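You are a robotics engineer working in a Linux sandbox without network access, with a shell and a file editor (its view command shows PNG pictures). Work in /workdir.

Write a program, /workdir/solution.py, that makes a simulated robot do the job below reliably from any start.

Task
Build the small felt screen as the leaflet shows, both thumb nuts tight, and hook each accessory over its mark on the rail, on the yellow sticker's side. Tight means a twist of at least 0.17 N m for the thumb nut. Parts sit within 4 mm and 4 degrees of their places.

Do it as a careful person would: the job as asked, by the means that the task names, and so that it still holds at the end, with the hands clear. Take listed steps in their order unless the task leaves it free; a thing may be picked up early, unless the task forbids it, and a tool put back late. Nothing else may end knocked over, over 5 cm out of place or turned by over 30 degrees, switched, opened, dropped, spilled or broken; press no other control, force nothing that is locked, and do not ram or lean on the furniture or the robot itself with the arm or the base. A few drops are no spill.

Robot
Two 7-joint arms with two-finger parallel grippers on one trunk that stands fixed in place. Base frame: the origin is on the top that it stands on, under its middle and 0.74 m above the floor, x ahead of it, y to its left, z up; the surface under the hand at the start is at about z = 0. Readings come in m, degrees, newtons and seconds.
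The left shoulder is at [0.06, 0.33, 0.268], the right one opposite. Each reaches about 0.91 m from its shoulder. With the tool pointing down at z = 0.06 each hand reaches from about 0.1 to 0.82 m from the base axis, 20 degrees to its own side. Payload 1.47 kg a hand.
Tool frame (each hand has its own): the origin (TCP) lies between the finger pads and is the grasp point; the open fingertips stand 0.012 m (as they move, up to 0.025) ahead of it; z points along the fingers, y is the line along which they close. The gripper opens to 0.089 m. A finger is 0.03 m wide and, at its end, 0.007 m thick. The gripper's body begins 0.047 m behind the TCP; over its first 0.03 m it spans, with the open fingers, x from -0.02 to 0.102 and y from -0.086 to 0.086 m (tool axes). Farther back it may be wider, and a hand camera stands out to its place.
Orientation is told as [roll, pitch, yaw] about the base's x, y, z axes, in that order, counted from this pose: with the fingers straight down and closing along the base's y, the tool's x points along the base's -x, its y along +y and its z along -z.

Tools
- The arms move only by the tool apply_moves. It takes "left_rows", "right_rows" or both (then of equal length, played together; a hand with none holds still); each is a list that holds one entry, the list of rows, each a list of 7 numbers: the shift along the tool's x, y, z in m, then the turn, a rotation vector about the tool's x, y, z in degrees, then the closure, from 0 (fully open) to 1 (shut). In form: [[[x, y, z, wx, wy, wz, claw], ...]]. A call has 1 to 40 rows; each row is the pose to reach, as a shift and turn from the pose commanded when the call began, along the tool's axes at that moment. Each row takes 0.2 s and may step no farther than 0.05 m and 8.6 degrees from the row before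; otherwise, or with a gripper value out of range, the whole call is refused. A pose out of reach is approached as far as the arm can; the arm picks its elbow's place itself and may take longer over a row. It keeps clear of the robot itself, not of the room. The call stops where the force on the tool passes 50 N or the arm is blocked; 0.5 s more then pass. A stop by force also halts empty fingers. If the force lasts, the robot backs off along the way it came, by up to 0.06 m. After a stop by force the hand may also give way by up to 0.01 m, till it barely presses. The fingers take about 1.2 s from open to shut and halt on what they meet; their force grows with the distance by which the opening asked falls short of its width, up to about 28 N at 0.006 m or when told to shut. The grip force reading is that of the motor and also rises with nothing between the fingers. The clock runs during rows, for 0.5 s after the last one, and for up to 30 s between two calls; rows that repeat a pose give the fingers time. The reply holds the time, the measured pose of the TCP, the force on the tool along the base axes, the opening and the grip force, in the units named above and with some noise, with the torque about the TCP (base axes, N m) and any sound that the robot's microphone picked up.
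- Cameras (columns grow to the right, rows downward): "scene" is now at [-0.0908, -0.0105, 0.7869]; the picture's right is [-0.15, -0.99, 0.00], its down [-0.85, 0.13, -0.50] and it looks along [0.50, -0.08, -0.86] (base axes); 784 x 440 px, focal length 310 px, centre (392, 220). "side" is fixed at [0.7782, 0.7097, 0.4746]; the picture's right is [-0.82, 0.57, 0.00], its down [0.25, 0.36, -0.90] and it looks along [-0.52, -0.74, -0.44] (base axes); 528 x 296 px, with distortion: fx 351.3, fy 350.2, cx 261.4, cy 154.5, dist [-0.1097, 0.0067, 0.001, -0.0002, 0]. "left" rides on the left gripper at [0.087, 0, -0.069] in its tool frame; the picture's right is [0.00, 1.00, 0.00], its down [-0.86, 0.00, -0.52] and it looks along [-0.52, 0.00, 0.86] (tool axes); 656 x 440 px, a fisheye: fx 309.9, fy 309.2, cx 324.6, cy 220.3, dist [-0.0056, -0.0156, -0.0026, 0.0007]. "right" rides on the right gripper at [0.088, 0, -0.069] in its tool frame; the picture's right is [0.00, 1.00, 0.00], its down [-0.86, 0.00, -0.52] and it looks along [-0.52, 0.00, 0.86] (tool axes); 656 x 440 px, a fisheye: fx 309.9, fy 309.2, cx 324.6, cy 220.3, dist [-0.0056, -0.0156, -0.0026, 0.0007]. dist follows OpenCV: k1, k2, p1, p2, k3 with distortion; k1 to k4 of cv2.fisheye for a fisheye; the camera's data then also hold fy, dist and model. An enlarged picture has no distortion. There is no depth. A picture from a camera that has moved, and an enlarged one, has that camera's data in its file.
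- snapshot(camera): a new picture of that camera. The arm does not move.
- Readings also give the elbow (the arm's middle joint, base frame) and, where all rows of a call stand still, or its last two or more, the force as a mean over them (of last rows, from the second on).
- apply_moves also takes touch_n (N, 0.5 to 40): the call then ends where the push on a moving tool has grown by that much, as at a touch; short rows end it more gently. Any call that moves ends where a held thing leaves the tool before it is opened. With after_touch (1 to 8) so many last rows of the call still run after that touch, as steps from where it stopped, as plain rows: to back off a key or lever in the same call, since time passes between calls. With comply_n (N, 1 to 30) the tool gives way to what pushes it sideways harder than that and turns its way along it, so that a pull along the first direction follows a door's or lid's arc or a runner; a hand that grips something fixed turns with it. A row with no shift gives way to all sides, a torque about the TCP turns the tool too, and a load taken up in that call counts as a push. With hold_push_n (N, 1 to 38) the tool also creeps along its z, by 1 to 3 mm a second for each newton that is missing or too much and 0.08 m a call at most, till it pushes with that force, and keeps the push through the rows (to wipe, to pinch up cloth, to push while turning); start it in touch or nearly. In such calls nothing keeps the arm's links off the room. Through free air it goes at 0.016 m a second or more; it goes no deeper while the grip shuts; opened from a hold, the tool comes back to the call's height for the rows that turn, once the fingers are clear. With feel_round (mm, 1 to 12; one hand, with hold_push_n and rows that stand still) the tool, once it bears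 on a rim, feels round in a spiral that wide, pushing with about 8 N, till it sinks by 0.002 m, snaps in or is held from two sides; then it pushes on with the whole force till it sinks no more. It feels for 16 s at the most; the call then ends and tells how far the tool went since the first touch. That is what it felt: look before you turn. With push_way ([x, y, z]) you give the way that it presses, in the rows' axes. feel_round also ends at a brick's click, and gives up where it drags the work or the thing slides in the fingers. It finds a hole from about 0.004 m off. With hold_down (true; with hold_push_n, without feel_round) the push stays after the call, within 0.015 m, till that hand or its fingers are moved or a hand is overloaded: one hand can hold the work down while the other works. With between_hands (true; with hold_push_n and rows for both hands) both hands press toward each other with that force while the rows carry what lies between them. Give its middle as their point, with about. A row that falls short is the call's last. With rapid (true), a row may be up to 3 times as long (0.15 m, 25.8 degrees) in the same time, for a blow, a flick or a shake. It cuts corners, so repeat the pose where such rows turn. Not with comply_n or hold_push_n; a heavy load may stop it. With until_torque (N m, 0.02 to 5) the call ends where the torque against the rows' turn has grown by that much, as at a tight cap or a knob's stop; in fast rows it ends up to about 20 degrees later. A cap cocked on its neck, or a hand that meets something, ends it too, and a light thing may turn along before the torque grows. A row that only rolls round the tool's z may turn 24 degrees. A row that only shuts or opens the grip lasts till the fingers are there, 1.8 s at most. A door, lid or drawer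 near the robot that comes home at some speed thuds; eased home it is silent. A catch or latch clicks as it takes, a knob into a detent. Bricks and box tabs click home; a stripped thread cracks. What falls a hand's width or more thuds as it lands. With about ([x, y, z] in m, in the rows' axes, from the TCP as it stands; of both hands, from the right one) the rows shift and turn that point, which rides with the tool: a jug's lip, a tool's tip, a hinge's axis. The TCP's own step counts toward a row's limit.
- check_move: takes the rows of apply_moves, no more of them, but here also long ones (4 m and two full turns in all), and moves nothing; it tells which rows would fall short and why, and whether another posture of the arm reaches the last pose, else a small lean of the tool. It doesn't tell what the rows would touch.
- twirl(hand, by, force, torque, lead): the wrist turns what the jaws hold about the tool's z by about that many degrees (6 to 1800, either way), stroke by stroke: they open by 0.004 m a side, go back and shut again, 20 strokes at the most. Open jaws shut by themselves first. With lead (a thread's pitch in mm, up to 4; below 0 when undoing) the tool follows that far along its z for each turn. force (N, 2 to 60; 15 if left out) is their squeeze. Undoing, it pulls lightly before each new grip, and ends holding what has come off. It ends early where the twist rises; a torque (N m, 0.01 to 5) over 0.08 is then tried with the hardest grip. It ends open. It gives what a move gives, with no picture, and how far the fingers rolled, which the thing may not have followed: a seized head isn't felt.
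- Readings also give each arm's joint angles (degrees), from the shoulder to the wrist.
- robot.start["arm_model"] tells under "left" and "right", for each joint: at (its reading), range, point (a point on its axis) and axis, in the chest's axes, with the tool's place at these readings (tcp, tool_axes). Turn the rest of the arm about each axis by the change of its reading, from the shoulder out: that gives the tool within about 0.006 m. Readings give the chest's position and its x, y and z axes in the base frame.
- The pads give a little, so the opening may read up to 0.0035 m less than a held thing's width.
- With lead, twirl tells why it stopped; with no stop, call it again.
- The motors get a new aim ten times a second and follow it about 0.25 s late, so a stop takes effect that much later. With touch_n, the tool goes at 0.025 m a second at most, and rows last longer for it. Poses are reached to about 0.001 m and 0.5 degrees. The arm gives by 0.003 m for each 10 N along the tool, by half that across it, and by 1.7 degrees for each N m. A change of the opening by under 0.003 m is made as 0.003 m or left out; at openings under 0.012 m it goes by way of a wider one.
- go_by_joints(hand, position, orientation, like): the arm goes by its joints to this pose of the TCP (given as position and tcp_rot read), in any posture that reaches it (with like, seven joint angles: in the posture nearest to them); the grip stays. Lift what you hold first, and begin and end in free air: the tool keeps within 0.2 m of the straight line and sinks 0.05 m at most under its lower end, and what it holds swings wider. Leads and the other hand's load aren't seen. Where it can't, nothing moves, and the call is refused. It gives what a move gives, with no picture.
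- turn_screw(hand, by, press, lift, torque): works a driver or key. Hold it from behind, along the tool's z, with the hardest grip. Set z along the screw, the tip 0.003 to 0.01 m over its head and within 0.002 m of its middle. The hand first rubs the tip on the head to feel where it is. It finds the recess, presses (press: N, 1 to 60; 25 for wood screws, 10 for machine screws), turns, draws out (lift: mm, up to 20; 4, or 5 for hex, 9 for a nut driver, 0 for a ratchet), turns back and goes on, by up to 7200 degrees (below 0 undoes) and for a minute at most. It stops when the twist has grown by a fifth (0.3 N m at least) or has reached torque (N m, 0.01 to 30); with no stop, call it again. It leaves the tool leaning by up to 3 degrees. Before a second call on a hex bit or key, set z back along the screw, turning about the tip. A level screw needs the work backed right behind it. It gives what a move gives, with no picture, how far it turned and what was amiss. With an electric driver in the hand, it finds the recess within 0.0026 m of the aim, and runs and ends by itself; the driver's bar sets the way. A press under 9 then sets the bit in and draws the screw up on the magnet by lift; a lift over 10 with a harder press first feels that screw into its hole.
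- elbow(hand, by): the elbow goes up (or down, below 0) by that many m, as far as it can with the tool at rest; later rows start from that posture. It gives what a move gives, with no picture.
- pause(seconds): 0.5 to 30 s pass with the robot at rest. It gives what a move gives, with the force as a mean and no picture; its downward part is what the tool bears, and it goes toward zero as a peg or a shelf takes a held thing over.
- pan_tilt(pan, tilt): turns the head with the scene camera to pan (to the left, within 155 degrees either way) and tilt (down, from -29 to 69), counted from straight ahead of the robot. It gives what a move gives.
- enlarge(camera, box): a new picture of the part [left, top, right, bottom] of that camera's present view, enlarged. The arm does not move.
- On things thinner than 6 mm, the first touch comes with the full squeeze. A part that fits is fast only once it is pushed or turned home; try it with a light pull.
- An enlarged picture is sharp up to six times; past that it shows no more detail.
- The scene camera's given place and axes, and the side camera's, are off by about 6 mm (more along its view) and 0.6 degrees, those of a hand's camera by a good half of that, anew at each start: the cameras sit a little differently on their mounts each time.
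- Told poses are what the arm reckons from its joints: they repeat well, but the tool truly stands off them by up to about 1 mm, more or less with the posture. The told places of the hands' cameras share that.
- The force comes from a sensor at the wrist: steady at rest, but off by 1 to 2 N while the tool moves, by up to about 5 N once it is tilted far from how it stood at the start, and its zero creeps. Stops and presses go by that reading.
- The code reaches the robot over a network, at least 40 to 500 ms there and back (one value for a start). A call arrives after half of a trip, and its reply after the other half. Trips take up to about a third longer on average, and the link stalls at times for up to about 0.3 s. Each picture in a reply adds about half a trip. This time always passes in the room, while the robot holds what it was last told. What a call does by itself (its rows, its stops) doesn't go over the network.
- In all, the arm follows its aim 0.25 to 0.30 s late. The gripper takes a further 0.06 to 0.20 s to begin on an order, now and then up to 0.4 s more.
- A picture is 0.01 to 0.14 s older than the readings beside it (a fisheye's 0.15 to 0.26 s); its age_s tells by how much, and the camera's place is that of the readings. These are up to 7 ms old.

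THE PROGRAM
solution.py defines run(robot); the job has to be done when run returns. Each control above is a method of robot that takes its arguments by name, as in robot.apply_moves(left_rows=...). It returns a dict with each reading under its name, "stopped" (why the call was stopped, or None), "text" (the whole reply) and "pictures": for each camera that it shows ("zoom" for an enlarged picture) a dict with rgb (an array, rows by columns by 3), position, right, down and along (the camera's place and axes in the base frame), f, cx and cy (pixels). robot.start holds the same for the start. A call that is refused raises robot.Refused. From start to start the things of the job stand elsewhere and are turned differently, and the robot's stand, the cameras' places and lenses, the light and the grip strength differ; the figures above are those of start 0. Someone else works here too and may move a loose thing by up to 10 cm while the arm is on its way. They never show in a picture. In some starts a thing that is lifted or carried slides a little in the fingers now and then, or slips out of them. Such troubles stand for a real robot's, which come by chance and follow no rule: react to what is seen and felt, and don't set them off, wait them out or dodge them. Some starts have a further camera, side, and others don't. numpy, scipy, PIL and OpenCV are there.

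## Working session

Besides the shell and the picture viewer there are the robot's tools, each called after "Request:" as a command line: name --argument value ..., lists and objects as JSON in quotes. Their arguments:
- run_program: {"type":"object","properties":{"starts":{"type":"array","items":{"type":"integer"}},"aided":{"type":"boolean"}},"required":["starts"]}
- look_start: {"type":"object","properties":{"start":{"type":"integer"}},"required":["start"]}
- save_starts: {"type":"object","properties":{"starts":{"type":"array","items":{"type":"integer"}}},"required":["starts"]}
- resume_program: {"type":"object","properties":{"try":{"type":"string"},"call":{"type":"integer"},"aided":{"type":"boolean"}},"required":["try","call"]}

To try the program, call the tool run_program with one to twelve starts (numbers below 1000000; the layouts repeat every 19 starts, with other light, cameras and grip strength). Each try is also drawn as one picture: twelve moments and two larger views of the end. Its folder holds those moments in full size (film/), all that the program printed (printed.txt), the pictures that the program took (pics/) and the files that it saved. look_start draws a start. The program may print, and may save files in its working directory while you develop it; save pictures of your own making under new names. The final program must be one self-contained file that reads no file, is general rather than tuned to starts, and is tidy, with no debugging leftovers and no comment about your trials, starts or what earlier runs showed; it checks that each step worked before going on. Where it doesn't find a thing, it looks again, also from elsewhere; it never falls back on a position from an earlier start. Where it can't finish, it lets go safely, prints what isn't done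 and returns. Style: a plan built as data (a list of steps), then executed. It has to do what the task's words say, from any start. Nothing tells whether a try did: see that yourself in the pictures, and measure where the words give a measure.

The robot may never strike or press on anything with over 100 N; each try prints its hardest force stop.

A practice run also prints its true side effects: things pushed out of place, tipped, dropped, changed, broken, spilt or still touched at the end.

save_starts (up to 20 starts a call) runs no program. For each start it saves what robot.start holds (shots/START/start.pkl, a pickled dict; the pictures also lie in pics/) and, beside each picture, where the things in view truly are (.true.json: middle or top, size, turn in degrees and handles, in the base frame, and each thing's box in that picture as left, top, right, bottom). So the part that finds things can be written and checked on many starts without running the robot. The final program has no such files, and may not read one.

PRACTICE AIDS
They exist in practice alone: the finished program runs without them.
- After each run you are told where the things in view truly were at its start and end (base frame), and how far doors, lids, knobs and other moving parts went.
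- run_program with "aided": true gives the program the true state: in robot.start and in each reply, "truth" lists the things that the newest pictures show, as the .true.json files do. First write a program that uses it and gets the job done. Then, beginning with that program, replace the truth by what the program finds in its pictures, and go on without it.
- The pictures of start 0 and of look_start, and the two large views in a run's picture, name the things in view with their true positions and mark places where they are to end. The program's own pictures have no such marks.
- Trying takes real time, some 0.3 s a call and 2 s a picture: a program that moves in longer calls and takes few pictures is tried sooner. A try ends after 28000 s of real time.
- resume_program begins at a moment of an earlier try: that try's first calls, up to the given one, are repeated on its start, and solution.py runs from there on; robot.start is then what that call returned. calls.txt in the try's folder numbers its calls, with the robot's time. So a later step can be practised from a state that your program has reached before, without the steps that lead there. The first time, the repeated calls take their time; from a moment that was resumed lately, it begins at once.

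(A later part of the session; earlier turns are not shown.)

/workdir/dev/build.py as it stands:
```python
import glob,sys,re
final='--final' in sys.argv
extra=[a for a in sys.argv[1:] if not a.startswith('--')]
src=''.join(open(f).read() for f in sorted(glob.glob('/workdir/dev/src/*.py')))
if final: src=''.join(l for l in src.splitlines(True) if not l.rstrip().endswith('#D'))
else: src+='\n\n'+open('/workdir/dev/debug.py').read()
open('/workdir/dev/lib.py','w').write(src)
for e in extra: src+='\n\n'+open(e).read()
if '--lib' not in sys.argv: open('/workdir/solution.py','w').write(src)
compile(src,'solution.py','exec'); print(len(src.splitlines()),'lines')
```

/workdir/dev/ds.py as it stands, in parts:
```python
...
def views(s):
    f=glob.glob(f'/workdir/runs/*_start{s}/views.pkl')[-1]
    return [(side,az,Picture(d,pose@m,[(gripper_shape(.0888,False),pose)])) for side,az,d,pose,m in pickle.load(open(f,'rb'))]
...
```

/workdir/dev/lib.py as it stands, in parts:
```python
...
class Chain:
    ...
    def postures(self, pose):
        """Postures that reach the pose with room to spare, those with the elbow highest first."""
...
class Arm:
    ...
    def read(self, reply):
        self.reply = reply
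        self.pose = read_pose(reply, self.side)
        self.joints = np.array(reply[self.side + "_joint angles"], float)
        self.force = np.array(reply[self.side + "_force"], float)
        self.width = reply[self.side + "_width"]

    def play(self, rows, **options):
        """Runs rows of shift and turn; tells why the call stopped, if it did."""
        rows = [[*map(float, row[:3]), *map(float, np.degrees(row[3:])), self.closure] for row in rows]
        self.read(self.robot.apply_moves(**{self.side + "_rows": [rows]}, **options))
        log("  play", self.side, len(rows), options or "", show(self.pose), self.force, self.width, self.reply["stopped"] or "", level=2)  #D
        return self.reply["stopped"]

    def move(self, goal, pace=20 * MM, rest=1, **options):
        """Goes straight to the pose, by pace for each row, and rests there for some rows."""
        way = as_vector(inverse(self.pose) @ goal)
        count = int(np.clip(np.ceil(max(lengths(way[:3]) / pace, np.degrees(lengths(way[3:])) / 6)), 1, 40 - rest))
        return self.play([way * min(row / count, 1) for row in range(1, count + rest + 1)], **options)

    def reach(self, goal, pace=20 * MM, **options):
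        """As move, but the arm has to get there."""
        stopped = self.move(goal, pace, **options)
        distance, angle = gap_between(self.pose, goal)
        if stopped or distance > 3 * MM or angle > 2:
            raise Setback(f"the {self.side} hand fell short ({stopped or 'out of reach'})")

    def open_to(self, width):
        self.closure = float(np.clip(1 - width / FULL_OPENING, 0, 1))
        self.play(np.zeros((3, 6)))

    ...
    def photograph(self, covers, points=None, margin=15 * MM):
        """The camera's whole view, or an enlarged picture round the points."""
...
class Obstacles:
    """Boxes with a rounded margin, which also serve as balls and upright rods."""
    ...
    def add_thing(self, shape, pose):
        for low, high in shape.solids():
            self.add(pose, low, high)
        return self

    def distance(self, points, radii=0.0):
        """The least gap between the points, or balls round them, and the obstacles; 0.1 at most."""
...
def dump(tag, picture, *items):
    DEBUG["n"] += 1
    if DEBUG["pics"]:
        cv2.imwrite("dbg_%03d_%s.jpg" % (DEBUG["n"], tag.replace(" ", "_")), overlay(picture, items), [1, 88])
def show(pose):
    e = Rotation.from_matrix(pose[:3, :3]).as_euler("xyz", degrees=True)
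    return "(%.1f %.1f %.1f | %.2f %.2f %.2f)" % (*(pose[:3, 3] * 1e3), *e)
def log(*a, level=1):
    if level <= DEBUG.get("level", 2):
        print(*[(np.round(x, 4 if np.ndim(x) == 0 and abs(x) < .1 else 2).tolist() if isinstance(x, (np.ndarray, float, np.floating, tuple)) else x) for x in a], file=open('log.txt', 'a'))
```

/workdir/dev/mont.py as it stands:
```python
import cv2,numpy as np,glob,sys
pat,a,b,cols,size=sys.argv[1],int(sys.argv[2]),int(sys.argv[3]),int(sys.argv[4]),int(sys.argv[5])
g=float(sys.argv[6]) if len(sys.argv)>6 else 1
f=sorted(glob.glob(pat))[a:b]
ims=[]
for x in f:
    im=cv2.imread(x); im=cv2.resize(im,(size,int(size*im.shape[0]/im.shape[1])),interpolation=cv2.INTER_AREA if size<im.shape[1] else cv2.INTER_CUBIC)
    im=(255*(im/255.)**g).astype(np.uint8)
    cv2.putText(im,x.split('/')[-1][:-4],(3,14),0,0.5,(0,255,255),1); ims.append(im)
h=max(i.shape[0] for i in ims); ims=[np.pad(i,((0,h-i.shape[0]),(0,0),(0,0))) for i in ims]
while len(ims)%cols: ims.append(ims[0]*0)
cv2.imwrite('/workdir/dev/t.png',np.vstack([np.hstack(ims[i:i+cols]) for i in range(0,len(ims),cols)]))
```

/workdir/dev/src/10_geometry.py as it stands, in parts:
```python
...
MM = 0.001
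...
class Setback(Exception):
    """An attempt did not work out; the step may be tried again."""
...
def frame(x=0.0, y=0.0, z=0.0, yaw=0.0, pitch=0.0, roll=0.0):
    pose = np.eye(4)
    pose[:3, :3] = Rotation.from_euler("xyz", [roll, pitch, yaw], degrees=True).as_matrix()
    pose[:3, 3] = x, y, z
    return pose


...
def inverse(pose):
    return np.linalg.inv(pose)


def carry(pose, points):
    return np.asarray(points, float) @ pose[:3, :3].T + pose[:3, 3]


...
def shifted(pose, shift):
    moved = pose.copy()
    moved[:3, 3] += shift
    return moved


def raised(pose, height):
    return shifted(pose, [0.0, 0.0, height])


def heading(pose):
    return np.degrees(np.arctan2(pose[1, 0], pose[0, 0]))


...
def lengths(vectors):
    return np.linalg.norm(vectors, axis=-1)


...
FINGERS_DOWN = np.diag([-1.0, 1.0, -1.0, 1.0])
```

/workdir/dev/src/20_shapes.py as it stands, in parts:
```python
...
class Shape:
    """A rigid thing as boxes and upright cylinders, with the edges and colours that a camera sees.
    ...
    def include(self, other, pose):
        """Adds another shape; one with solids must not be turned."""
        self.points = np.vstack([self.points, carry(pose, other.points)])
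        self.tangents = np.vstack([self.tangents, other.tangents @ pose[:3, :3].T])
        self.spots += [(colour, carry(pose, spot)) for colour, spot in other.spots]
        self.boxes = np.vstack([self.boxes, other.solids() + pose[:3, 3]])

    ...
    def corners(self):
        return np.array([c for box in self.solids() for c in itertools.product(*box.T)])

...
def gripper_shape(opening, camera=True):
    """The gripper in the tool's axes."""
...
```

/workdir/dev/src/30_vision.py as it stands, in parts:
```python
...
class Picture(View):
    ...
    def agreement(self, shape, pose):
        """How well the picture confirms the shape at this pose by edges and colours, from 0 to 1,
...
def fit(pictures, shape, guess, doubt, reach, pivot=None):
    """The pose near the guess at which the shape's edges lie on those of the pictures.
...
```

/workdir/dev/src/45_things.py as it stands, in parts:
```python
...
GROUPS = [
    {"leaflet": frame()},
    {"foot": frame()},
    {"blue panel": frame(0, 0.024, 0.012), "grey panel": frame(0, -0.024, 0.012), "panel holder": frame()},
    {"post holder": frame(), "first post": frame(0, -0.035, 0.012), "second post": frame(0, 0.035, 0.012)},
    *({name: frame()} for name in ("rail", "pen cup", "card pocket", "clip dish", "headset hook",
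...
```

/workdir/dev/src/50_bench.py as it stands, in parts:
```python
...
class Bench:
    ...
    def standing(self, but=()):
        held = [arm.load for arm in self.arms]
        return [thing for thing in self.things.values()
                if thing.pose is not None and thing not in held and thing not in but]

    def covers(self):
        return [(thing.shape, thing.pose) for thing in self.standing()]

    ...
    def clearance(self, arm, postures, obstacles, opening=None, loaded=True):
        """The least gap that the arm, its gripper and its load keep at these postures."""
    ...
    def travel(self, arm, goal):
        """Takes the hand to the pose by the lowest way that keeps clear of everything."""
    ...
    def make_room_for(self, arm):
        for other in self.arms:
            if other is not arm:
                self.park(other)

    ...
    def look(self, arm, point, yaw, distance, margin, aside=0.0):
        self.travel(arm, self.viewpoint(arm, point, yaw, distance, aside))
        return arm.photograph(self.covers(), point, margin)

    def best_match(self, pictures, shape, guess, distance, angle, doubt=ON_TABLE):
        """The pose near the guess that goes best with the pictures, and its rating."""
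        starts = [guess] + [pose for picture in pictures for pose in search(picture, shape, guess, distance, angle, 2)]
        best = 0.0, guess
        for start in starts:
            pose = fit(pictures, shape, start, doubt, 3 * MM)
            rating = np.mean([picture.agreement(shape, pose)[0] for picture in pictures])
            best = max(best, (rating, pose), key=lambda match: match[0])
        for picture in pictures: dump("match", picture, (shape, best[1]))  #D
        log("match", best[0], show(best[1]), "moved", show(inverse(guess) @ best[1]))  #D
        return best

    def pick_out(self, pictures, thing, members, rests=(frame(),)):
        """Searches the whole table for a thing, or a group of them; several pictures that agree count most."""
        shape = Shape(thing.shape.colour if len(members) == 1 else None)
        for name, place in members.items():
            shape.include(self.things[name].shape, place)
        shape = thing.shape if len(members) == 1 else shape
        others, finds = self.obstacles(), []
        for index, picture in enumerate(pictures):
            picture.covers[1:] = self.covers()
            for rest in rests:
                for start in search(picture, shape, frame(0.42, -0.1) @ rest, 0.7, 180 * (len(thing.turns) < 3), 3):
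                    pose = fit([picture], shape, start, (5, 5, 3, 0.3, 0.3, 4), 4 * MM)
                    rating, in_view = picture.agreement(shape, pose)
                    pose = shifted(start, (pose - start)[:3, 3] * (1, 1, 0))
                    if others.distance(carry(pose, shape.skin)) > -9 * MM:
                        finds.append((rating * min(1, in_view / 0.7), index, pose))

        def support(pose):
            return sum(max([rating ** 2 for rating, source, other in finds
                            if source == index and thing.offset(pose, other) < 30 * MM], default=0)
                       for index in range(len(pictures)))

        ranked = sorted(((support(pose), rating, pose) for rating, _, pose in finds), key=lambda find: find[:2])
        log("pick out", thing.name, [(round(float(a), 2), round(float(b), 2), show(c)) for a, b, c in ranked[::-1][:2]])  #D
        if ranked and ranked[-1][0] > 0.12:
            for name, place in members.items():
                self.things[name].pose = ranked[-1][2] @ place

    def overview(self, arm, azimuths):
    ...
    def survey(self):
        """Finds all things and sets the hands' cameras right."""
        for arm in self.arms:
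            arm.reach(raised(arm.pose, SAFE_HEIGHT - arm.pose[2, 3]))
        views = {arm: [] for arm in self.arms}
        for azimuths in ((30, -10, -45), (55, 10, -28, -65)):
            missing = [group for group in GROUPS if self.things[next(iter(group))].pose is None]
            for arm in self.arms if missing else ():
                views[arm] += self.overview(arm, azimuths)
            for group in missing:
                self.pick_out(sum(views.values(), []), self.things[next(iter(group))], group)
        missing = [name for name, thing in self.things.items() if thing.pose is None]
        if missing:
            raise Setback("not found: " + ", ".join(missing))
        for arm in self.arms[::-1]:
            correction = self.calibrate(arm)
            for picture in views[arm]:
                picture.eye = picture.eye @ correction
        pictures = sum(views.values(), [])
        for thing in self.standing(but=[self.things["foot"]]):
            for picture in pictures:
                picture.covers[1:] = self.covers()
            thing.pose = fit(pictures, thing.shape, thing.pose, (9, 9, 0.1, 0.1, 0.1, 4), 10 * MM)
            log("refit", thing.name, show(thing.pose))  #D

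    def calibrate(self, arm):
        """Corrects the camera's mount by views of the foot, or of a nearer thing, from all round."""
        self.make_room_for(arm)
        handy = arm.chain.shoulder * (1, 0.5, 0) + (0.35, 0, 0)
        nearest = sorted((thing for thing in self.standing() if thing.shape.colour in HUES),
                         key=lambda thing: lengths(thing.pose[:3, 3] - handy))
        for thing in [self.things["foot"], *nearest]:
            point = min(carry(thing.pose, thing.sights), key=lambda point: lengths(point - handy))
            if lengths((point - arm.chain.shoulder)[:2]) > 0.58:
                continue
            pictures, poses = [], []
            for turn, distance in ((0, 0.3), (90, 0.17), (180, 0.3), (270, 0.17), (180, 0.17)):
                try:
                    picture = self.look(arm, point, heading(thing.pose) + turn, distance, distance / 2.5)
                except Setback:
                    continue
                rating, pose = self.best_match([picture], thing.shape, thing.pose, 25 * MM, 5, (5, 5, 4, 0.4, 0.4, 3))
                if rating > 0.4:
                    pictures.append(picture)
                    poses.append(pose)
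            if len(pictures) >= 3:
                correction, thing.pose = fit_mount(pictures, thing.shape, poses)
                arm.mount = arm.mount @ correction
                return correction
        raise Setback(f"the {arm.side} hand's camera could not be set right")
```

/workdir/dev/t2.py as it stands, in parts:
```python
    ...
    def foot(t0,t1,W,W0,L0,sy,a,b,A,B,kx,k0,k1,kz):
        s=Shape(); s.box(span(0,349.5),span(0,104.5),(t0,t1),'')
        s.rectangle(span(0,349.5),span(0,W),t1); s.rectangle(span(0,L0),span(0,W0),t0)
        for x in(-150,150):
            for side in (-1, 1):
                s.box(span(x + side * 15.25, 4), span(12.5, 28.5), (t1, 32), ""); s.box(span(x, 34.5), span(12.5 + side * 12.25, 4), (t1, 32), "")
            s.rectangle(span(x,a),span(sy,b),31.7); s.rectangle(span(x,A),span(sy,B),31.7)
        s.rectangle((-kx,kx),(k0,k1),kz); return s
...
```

View /workdir/dev/t.png

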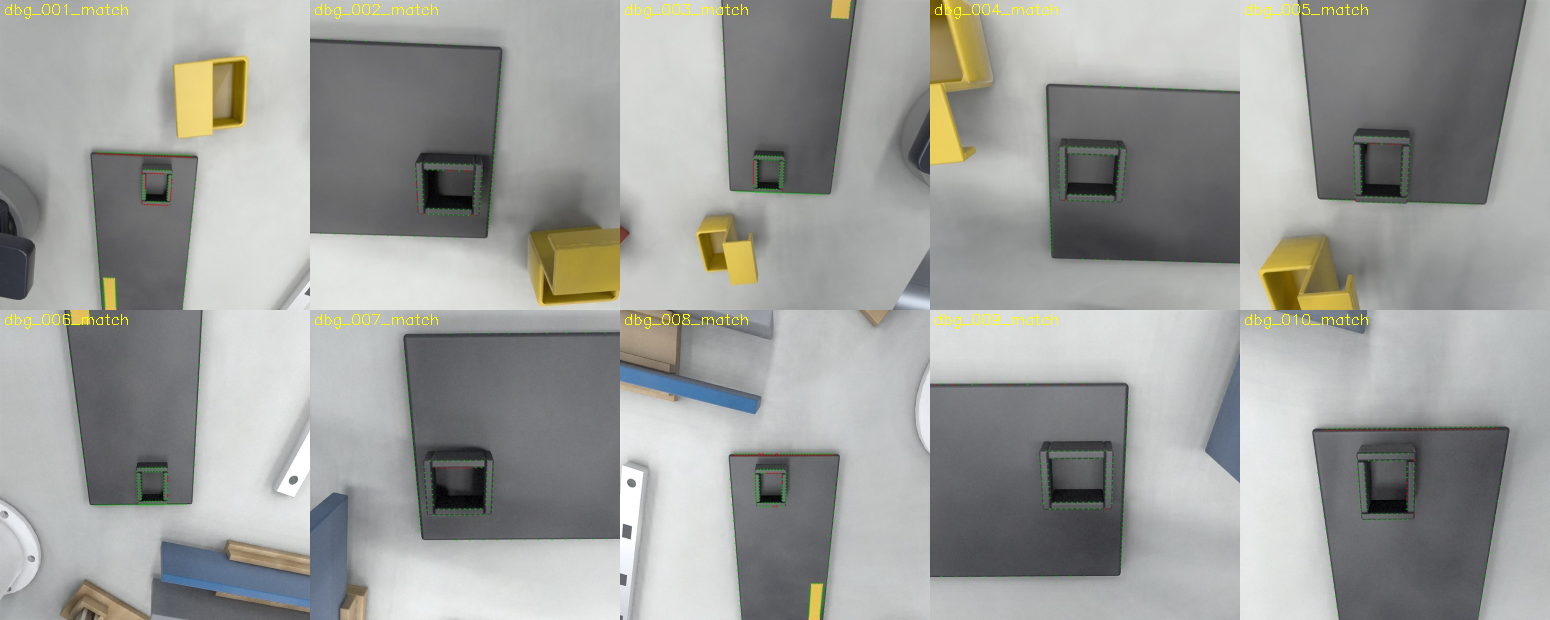

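```bash
cd /workdir; python3 - <<'E'
p='dev/src/50_bench.py'; s=open(p).read()
s=s.replace('''    def pick_out(self, pictures, thing, members, rests=(frame(),)):
        """Searches the whole table for a thing, or a group of them; several pictures that agree count most."""
        shape = Shape(thing.shape.colour if len(members) == 1 else None)
        for name, place in members.items():
            shape.include(self.things[name].shape, place)
        shape = thing.shape if len(members) == 1 else shape
        others, finds = self.obstacles(), []
''','''    def group_shape(self, group):
        if len(group) == 1:
            return self.things[leader(group)].shape
        shape = Shape()
        for name, place in group.items():
            shape.include(self.things[name].shape, place)
        return shape

    def set_group(self, group, pose):
        for name, place in group.items():
            self.things[name].pose = pose @ place

    def pick_out(self, pictures, group, rests=(frame(),)):
        """Searches the whole table for a group of things; pictures that agree count most."""
        thing, shape = self.things[leader(group)], self.group_shape(group)
        others, finds = self.obstacles(), []
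''')
s=s.replace('''(5, 5, 3, 0.3, 0.3, 4), 4 * MM)''','''(5, 5, 3, 0.1, 0.1, 4), 4 * MM)''')
s=s.replace('''pose = shifted(start, (pose - start)[:3, 3] * (1, 1, 0))''','''pose[2, 3] = start[2, 3]''')
s=s.replace('''        ranked = sorted(((support(pose), rating, pose) for rating, _, pose in finds), key=lambda find: find[:2])
        log("pick out", thing.name, [(round(float(a), 2), round(float(b), 2), show(c)) for a, b, c in ranked[::-1][:2]])  #D
        if ranked and ranked[-1][0] > 0.12:
            for name, place in members.items():
                self.things[name].pose = ranked[-1][2] @ place
''','''        score, pose = max(((support(pose) * rating, pose) for rating, _, pose in finds),
                          key=lambda find: find[0], default=(0, None))
        log("pick out", thing.name, score, show(pose) if score else "")  #D
        if score > 0.04:
            self.set_group(group, pose)
''')
s=s.replace("self.things[next(iter(group))].pose is None","self.things[leader(group)].pose is None").replace("self.pick_out(sum(views.values(), []), self.things[next(iter(group))], group)","self.pick_out(sum(views.values(), []), group)")
a=s.index("        for thing in self.standing(but=[self.things[\"foot\"]]):"); b=s.index("    def calibrate")
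s=s[:a]+'''        for group in GROUPS[2:]:
            pose = self.things[leader(group)].pose @ inverse(group[leader(group)])
            for picture in pictures:
                picture.covers[1:] = [(thing.shape, thing.pose) for thing in self.standing() if thing.name not in group]
            self.set_group(group, self.best_match(pictures, self.group_shape(group), pose, 25 * MM, 12)[1])

'''+s[b:]
s=s.replace('''        for picture in pictures: dump("match", picture, (shape, best[1]))  #D
''','''        for picture in pictures * (len(pictures) < 4): dump("match", picture, (shape, best[1]))  #D
''')
open(p,'w').write(s)
p='dev/src/45_things.py'; s=open(p).read()
s+='''def leader(group):
    return next(iter(group))


'''
open(p,'w').write(s)
E
cat > dev/src/60_hands.py <<'E'
# ---------------------------------------------------------------- picking up and putting down

IN_HAND = (3, 0.6, 3, 0.6, 4, 0.6)


class Handler(Bench):
    """Chooses grips, takes things up and sets them down."""

    def effort(self, arm, pose, grip, obstacles):
        """How awkward it is for the arm to come down to this pose; infinite where it can't."""
        ends = [arm.chain.postures(raised(pose, height)) for height in (0, 0.05)]
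        if not all(len(postures) for postures in ends):
            return np.inf
        low = ends[0][0]
        high = min(ends[1], key=lambda posture: lengths(posture - low))
        gap = self.clearance(arm, np.linspace(low, high, 4), obstacles, grip.opening, loaded=False)
        if gap < 1 * MM or np.abs(high - low).max() > 60:
            return np.inf
        return (max(0, 14 - gap / MM) / 3 + abs(low[2]) / 60 + max(0, low[3] - 163) / 8 + max(0, 55 - low[3]) / 20
                + max(0, abs(low[6]) - 145) / 30)

    def choose(self, thing, pose, goals, fitting=True, extra=(), arms=None):
        """The easiest way (cost, arm, grip, goal) to take the thing from the pose to one of the goals."""
        obstacles, own = self.obstacles([thing], extra), Obstacles().add_thing(thing.shape, frame())
        best = np.inf, None, None, None
        for grip, arm in itertools.product(thing.grips, arms or self.arms):
            cost = grip.cost + self.grudges.get((thing.name, arm.side, id(grip)), 0)
            if cost >= best[0] or (fitting and not grip.for_fitting) or (pose @ grip.pose)[2, 2] > -0.55:
                continue
            if own.distance(carry(grip.pose, gripper_shape(grip.opening).skin)) < 1 * MM:
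                continue
            cost += self.effort(arm, pose @ grip.pose, grip, obstacles)
            for goal in goals:
                total = cost + self.effort(arm, goal @ grip.pose, grip, obstacles) if cost < best[0] else np.inf
                if total < best[0]:
                    best = total, arm, grip, goal
        return best

    def inspect(self, arm, thing, grip):
        """Looks at the thing from near by and brings its pose up to date."""
        yaw = heading(thing.pose @ grip.pose @ FINGERS_DOWN)
        aside = 0.3 * (len(thing.sights) > 1)
        pictures = [self.look(arm, point, yaw, 0.2, 0.07, aside) for point in carry(thing.pose, thing.sights)]
        rating, pose = self.best_match(pictures, thing.shape, thing.pose, 20 * MM, 12 * (len(thing.turns) < 3))
        if rating < 0.3:
            raise Lost(thing)
        thing.pose = pose

    def take(self, arm, thing, grip):
        """Grips the thing and lifts it a little."""
        self.make_room_for(arm)
        arm.open_to(grip.opening)
        self.inspect(arm, thing, grip)
        top = carry(thing.pose, thing.shape.corners())[:, 2].max()
        rise = top + 45 * MM - (thing.pose @ grip.pose)[2, 3]
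        self.travel(arm, raised(thing.pose @ grip.pose, rise))
        picture = arm.photograph(self.covers(), carry(thing.pose @ grip.pose, (0, 0, 0.015)), 50 * MM)
        pose = fit([picture], thing.shape, thing.pose, (1, 1, 0.5, 0.1, 0.1, 0.3), 2 * MM)
        dump("last look", picture, (thing.shape, pose))  #D
        log("last look", picture.agreement(thing.shape, pose), show(inverse(thing.pose) @ pose))  #D
        if picture.agreement(thing.shape, pose)[0] < 0.25:
            raise Lost(thing)
        thing.pose = pose
        arm.reach(raised(pose @ grip.pose, rise / 2), 6 * MM, touch_n=8)
        arm.reach(pose @ grip.pose, 4 * MM, touch_n=8)
        arm.open_to(0)
        log("gripped", thing.name, arm.width, arm.force)  #D
        if not -5 * MM < arm.width - grip.width < 2 * MM:
            raise Setback(f"the grip on the {thing.name} failed")
        arm.load, arm.hold = thing, inverse(arm.pose) @ pose
        arm.hold[1, 3] = inverse(grip.pose)[1, 3]
        arm.reach(raised(arm.pose, 40 * MM), 5 * MM)

    def check_hold(self, arm, picture):
        """Measures how the load sits in the fingers."""
        thing, pinch = arm.load, arm.pose @ frame(z=0.015)
        pose = fit([picture], thing.shape, arm.pose @ arm.hold, IN_HAND, 2.5 * MM, pinch)
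        log("hold", picture.agreement(thing.shape, pose), show(inverse(arm.pose @ arm.hold) @ pose))  #D
        arm.hold = inverse(arm.pose) @ pose

    def release(self, arm):
        """Lets the load go where it is and lifts the hand clear."""
        thing = arm.load
        thing.pose, arm.load = arm.pose @ arm.hold, None
        arm.open_to(arm.width + 12 * MM)
        top = carry(thing.pose, thing.shape.corners())[:, 2].max()
        arm.reach(raised(arm.pose, top + 50 * MM - arm.pose[2, 3]), 8 * MM)


class Lost(Setback):
    def __init__(self, thing):
        super().__init__(f"the {thing.name} is not where it was")
        self.thing = thing


E
cat > dev/x2.py <<'E'
def lower(arm, goal, touch=4):
    st = arm.move(goal, 1 * MM, rest=0, touch_n=touch)
    return (arm.pose - goal)[2, 3]
def run(robot):
    b = Handler(robot); b.grudges = {}
    b.survey()
    T = b.things; foot = T["foot"]
    for name, x in (("first post", -.15), ("second post", .15)):
        th = T[name]; place = frame(x, .0125, .010)
        cost, arm, grip, goal = b.choose(th, th.pose, [foot.pose @ place @ frame(yaw=t) for t in th.turns])
        log("choice", cost, arm.side, show(grip.pose))
        place = inverse(foot.pose) @ goal
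        b.take(arm, th, grip)
        b.travel(arm, raised(goal @ inverse(arm.hold), .06))
        for h in (.035, .026):
            arm.reach(raised(foot.pose @ place @ inverse(arm.hold), h), 3 * MM)
            p = arm.photograph(b.covers(), carry(foot.pose @ place, [(0, 0, .02), (0, 0, .17)]), .03)
            b.check_hold(arm, p); dump("hold", p, (th.shape, arm.pose @ arm.hold))
            p = arm.photograph(b.covers(), carry(foot.pose @ place, (0, 0, .025)), .045)
            b.check_hold(arm, p)
            pose = fit([p], foot.shape, foot.pose, (2, 2, .3, .05, .05, .1), 2 * MM, foot.pose @ place)
            log("foot", p.agreement(foot.shape, pose), show(inverse(foot.pose @ place) @ pose @ place)); foot.pose = pose
            dump("align", p, (th.shape, arm.pose @ arm.hold), (foot.shape, foot.pose))
        goal = foot.pose @ place @ inverse(arm.hold)
        arm.reach(raised(goal, .024), 1 * MM); log("err", show(inverse(foot.pose @ place) @ arm.pose @ arm.hold))
        log("left", lower(arm, raised(goal, -.004)), arm.force, arm.reply[arm.side + "_torque"], show(inverse(foot.pose @ place) @ arm.pose @ arm.hold))
        p = arm.photograph(b.covers(), carry(foot.pose @ place, (0, 0, .025)), .045); dump("after", p, (th.shape, arm.pose @ arm.hold), (foot.shape, foot.pose))
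        if (arm.pose - goal)[2, 3] > .005:
            arm.play(np.zeros((3, 6)), hold_push_n=10, feel_round=3); log(arm.reply["text"])
            log(show(inverse(foot.pose @ place) @ arm.pose @ arm.hold))
        b.release(arm)
E
python3 dev/build.py dev/x2.py
```

```text
1272 lines
```

Request:
run_program --starts '[0]'

```text
start 0: the program ran to its end; ended at 260 s after 137 calls; force stops 0; side effects: none; picture: runs/011_start0/film.png
truly, at the start (base frame, m): screen foot middle [0.315, -0.002, 0.016], turned -94.0 degrees; grooved post middle [0.405, -0.431, 0.101], turned -70.0 degrees; grooved post middle [0.47, -0.407, 0.101], turned -70.0 degrees; grey felt panel middle [0.376, -0.324, 0.045], turned 0.0 degrees; blue felt panel middle [0.376, -0.276, 0.045], turned 0.0 degrees; top rail middle [0.411, -0.08, 0.007], turned -89.0 degrees; pen cup middle [0.554, 0.354, 0.047], turned 100.0 degrees; card pocket middle [0.16, 0.014, 0.034], turned 38.0 degrees; clip dish middle [0.216, 0.302, 0.027], turned -62.0 degrees; headset hook middle [0.507, 0.272, 0.037], turned -69.0 degrees; thumb nut middle [0.167, 0.129, 0.011], turned 93.0 degrees; thumb nut middle [0.331, 0.391, 0.011], turned 13.0 degrees; leaflet middle [0.592, -0.033, 0.133], turned -88.0 degrees; panel holder middle [0.376, -0.3, 0.014], turned -90.0 degrees; post holder middle [0.437, -0.419, 0.014], turned -70.0 degrees
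truly, at the end (base frame, m): screen foot middle [0.315, -0.002, 0.016], turned -94.0 degrees; grooved post middle [0.316, -0.153, 0.099], turned 86.0 degrees; grooved post middle [0.339, 0.146, 0.099], turned 86.0 degrees; grey felt panel middle [0.376, -0.324, 0.045], turned 0.0 degrees; blue felt panel middle [0.376, -0.276, 0.045], turned 0.0 degrees; top rail middle [0.411, -0.08, 0.007], turned -89.0 degrees; pen cup middle [0.554, 0.354, 0.047], turned 100.0 degrees; card pocket middle [0.16, 0.014, 0.034], turned 38.0 degrees; clip dish middle [0.216, 0.302, 0.027], turned -62.0 degrees; headset hook middle [0.507, 0.272, 0.037], turned -69.0 degrees; thumb nut middle [0.167, 0.129, 0.011], turned 93.0 degrees; thumb nut middle [0.331, 0.391, 0.011], turned 13.0 degrees; panel holder middle [0.376, -0.3, 0.014], turned -90.0 degrees; leaflet middle [0.592, -0.033, 0.133], turned -88.0 degrees; post holder middle [0.437, -0.419, 0.014], turned -70.0 degrees
```

```bash
cd /workdir; sed -n '/^choice/,$p' runs/011_start0/log.txt | grep -v '^  hop' | cut -c1-190; python3 dev/mont.py 'runs/011_start0/dbg*.jpg' 10 18 4 390
```

```text
choice 3.58 right (0.0 0.0 151.2 | 180.00 0.00 180.00)
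  play right 3  (318.7 -115.5 118.5 | 179.90 0.00 -94.40) [0.1, -0.2, 0.0] 0.0336 
travel right (461.0 -386.0 284.2 | 180.00 0.00 -70.42) gap 0.0616 here 0.0616
  play right 2  (461.1 -385.6 284.9 | -179.80 -0.10 -70.50) [0.0, 0.1, -0.3] 0.0336 
match 0.7699999809265137 (470.1 -406.5 10.4 | -0.05 -0.00 111.68) moved (1.1 -0.8 -0.8 | -0.03 -0.05 2.10)
travel right (469.9 -406.6 232.4 | -179.95 0.00 -68.32) gap 0.0248 here 0.0741
  play right 2  (470.6 -406.9 232.9 | 179.90 0.00 -68.40) [0.1, 0.0, -0.3] 0.0336 
last look [0.94, 0.89] (0.6 0.7 0.2 | 0.01 0.03 -0.02)
  play right 7 {'touch_n': 8} (468.8 -407.0 197.0 | -179.70 -0.20 -68.40) [0.0, -0.1, -0.1] 0.0336 
  play right 10 {'touch_n': 8} (469.2 -406.2 162.5 | -179.70 -0.20 -68.40) [-0.1, 0.0, 0.0] 0.0336 
  play right 3  (469.3 -406.1 162.6 | 179.90 0.00 -68.30) [0.0, 0.4, 0.1] 0.02 
gripped first post 0.02 [0.0, 0.4, 0.1]
  play right 10  (468.9 -406.1 201.7 | 179.90 0.00 -68.40) [-0.1, -0.2, -1.4] 0.02 
travel right (336.6 146.6 222.0 | 179.85 0.03 85.98) gap 0.0224 here 0.0224
  play right 2  (337.0 146.2 222.4 | 179.80 0.10 85.80) [-0.1, 0.3, -1.2] 0.02 
  play right 10  (336.5 147.0 196.9 | 179.80 0.20 86.30) [0.0, 0.0, -1.2] 0.02 
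hold [0.96, 0.8] (-1.1 -0.3 1.8 | -0.28 0.13 0.19)
hold [0.88, 0.49] (-0.0 -0.1 0.2 | -0.01 -0.45 -0.30)
foot [0.65, 0.28] (0.5 1.8 0.1 | 0.01 -0.01 0.04)
  play right 5  (337.1 144.1 185.9 | 179.80 -0.30 86.30) [-0.2, 0.0, -1.3] 0.02 
hold [0.96, 0.85] (0.0 0.1 -0.3 | 0.03 0.48 0.32)
hold [0.88, 0.52] (0.1 -0.1 -0.1 | 0.01 -0.57 -0.16)
foot [0.66, 0.28] (-0.1 0.0 0.1 | -0.00 0.01 -0.00)
  play right 3  (338.1 144.0 184.6 | 179.80 -0.80 85.80) [-0.2, -0.1, -1.5] 0.02 
err (-1.1 -0.2 23.9 | -0.21 0.42 -0.16)
  play right 28 {'touch_n': 4} (337.6 144.2 180.0 | 179.30 -0.50 85.90) [-0.3, -0.4, 0.1] 0.02 stopped in row 8 (right hand): the force on the tool changed by as much as was asked; the comma
left 0.0233 [-0.3, -0.4, 0.1] [-0.07, 0.02, 0.0] (-0.5 0.6 19.3 | 0.29 0.12 -0.06)
  play right 3 {'hold_push_n': 10, 'feel_round': 3} (338.2 145.6 160.3 | 179.50 -0.30 85.70) [-0.1, -0.2, 0.1] 0.02 stopped in row 3 (right hand): it sank and bears again, or is held from tw
t: 208.9
left_position: [0.1972, 0.7061, 0.4001]
left_tcp_rot: [0.0, 22.1, -110.0]
left_force: [0.5, 1.4, -0.1]
left_mean force: [0.46, 1.41, -0.14]
left_torque: [-0.21, 0.05, -0.01]
left_width: 0.0888
left_grasp_force: 0.0
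left_joint angles: [-67.8, -31.8, -1.5, 125.4, -1.2, 64.3, 1.0]
left_elbow: [0.0171, 0.2289, 0.5451]
right_position: [0.3382, 0.1456, 0.1603]
right_tcp_rot: [0.5, 0.3, -94.3]
right_force: [-0.1, -0.2, 0.1]
right_mean force: [-0.63, -1.44, 2.92]
right_torque: [-0.03, 0.0, -0.01]
right_width: 0.02
right_grasp_force: 27.9
right_joint angles: [56.8, 18.8, 3.4, 104.3, -1.6, 56.5, -24.9]
right_elbow: [0.1361, -0.208, 0.5288]
right joints allow a turn about the tool's z of: [210.0, -160.0]
the right tool went since the first touch: [0.0003, 0.0012, -0.0197]
chest position: [0.0001, -0.0001, 0.2679]
chest axes: [[1.0, 0.0, 0.0], [0.0, 1.0, 0.0], [0.0, 0.0, 1.0]]
head pan, tilt: [-8.6, 59.7]
stopped in row 3 (right hand): it sank and bears again, or is held from two sides; the commanded pose is now the measured one
(-1.4 0.5 -0.4 | 0.09 -0.08 -0.26)
  play right 3  (338.3 145.5 160.3 | 179.60 -0.30 85.70) [-0.1, 0.0, -0.1] 0.0324 
  play right 11  (338.0 145.1 237.0 | 179.60 -0.30 85.70) [0.2, -0.1, -0.1] 0.0324 
choice 0.0 right (0.0 0.0 151.2 | 180.00 0.00 180.00)
  play right 3  (338.0 145.0 236.8 | 179.60 -0.30 85.70) [0.1, 0.1, -0.4] 0.0324 
travel right (395.0 -409.5 284.2 | 180.00 0.00 -70.42) gap 0.0277 here 0.0277
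  play right 2  (396.0 -409.2 284.1 | -180.00 0.10 -69.90) [0.0, 0.2, -0.3] 0.0324 
match 0.8399999737739563 (404.1 -430.8 10.6 | -0.09 0.01 111.81) moved (0.3 -0.5 -0.5 | -0.06 -0.05 2.23)
travel right (403.9 -430.9 232.7 | -179.91 -0.01 -68.19) gap 0.0241 here 0.0727
  play right 2  (403.6 -430.8 232.8 | -179.60 -0.20 -68.60) [-0.2, 0.2, -0.2] 0.0324 
last look [0.93, 0.89] (0.4 0.3 0.2 | 0.02 0.04 -0.04)
  play right 7 {'touch_n': 8} (404.0 -431.0 197.0 | 179.90 0.10 -68.00) [-0.1, 0.1, -0.1] 0.0324 
  play right 10 {'touch_n': 8} (403.3 -430.0 162.0 | 179.90 0.10 -68.00) [0.0, 0.0, 0.2] 0.0324 
  play right 3  (403.6 -430.0 162.5 | -179.90 -0.10 -68.20) [0.1, -0.2, 0.6] 0.02 
gripped second post 0.02 [0.1, -0.2, 0.6]
  play right 10  (403.7 -430.1 202.1 | -179.90 0.00 -68.20) [-0.1, 0.0, -1.5] 0.02 
travel right (317.7 -153.6 221.8 | -179.98 -0.05 86.01) gap 0.0234 here 0.0234
  play right 2  (317.8 -153.7 221.9 | -179.60 0.00 85.70) [0.0, -0.1, -1.3] 0.02 
  play right 10  (317.5 -153.9 196.4 | 179.90 0.10 85.70) [0.1, 0.1, -1.3] 0.02 
hold [0.88, 0.81] (0.0 0.1 -1.2 | -0.33 0.94 0.03)
hold [0.88, 0.46] (-1.3 0.2 3.5 | 0.07 1.74 0.00)
foot [0.49, 0.2] (-0.0 -1.4 -0.2 | -0.02 -0.01 0.06)
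  play right 6  (315.9 -147.4 185.5 | 179.80 2.30 86.20) [0.1, 0.1, -1.4] 0.02 
hold [0.81, 0.86] (0.4 -0.3 -0.6 | -0.14 -0.82 -0.04)
hold [0.8, 0.48] (0.1 -0.1 -0.4 | 0.01 0.28 -0.81)
foot [0.6, 0.19] (-0.4 -0.5 0.1 | 0.01 0.03 -0.04)
  play right 3  (314.9 -148.6 184.1 | 179.80 2.30 86.70) [0.1, 0.1, -1.3] 0.02 
err (1.1 -0.7 23.8 | -0.15 -0.23 -0.16)
  play right 28 {'touch_n': 4} (315.3 -148.0 179.7 | 179.70 2.30 87.10) [-0.3, 0.0, 0.4] 0.02 stopped in row 8 (right hand): the force on the tool changed by as much as was asked; the comman
left 0.0234 [-0.3, 0.0, 0.4] [-0.01, 0.0, -0.06] (0.4 -0.1 19.4 | -0.05 -0.23 0.24)
  play right 3 {'hold_push_n': 10, 'feel_round': 3} (315.4 -149.1 165.4 | 179.60 1.80 85.70) [-0.1, -0.6, 0.6] 0.02 stopped in row 3 (right hand): it sank and bears again, or is held from tw
t: 255.0
left_position: [0.1972, 0.7061, 0.4002]
left_tcp_rot: [0.0, 22.1, -110.0]
left_force: [0.8, 1.1, 0.0]
left_mean force: [0.72, 1.17, -0.08]
left_torque: [-0.17, 0.11, 0.01]
left_width: 0.0888
left_grasp_force: 0.0
left_joint angles: [-67.8, -31.8, -1.6, 125.4, -1.2, 64.3, 1.0]
left_elbow: [0.0171, 0.2289, 0.5451]
right_position: [0.3154, -0.1491, 0.1654]
right_tcp_rot: [0.4, -1.8, -94.3]
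right_force: [-0.1, -0.6, 0.6]
right_mean force: [-0.63, -0.54, 4.44]
right_torque: [0.08, -0.05, -0.02]
right_width: 0.02
right_grasp_force: 27.7
right_joint angles: [33.3, -25.9, 3.0, 152.4, -0.4, 54.4, -49.5]
right_elbow: [-0.0089, -0.3721, 0.5552]
right joints allow a turn about the tool's z of: [280.0, -180.0]
the right tool went since the first touch: [-0.0003, -0.0014, -0.0143]
chest position: [0.0001, -0.0001, 0.2679]
chest axes: [[1.0, 0.0, 0.0], [0.0, 1.0, 0.0], [0.0, 0.0, 1.0]]
head pan, tilt: [-8.6, 59.7]
stopped in row 3 (right hand): it sank and bears again, or is held from two sides; the commanded pose is now the measured one
(0.2 0.3 5.1 | 0.04 0.27 -1.15)
  play right 3  (315.5 -149.1 165.3 | 179.60 1.80 85.70) [-0.1, 0.1, 0.2] 0.0324 
  play right 11  (315.2 -148.7 242.1 | 179.60 1.80 85.70) [-0.1, -0.1, -0.3] 0.0324 
```

View /workdir/dev/t.png

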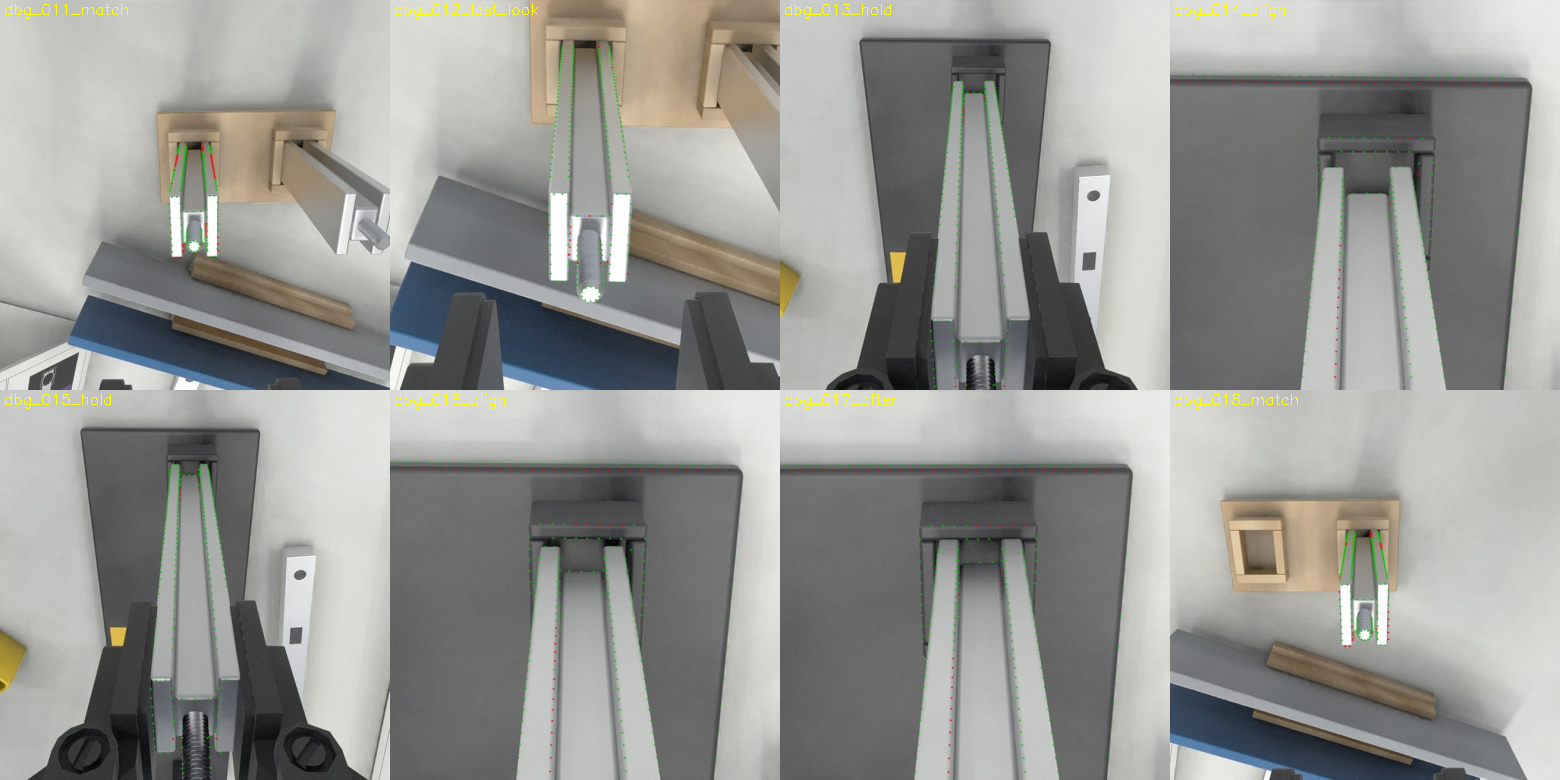

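```bash
cd /workdir; ls runs/011_start0/dbg*| tail -12 | tr '\n' ' '; python3 - <<'E'
import cv2,numpy as np,glob
f=sorted(glob.glob('runs/011_start0/dbg*.jpg'))
a=[cv2.resize(cv2.imread(f[i]),(780,780),interpolation=cv2.INTER_CUBIC) for i in (19,20)]
cv2.imwrite('dev/t.png',np.hstack(a))
E
```

```text
runs/011_start0/dbg_013_hold.jpg runs/011_start0/dbg_014_align.jpg runs/011_start0/dbg_015_hold.jpg runs/011_start0/dbg_016_align.jpg runs/011_start0/dbg_017_after.jpg runs/011_start0/dbg_018_match.jpg runs/011_start0/dbg_019_last_look.jpg runs/011_start0/dbg_020_hold.jpg runs/011_start0/dbg_021_align.jpg runs/011_start0/dbg_022_hold.jpg runs/011_start0/dbg_023_align.jpg runs/011_start0/dbg_024_after.jpg 
```

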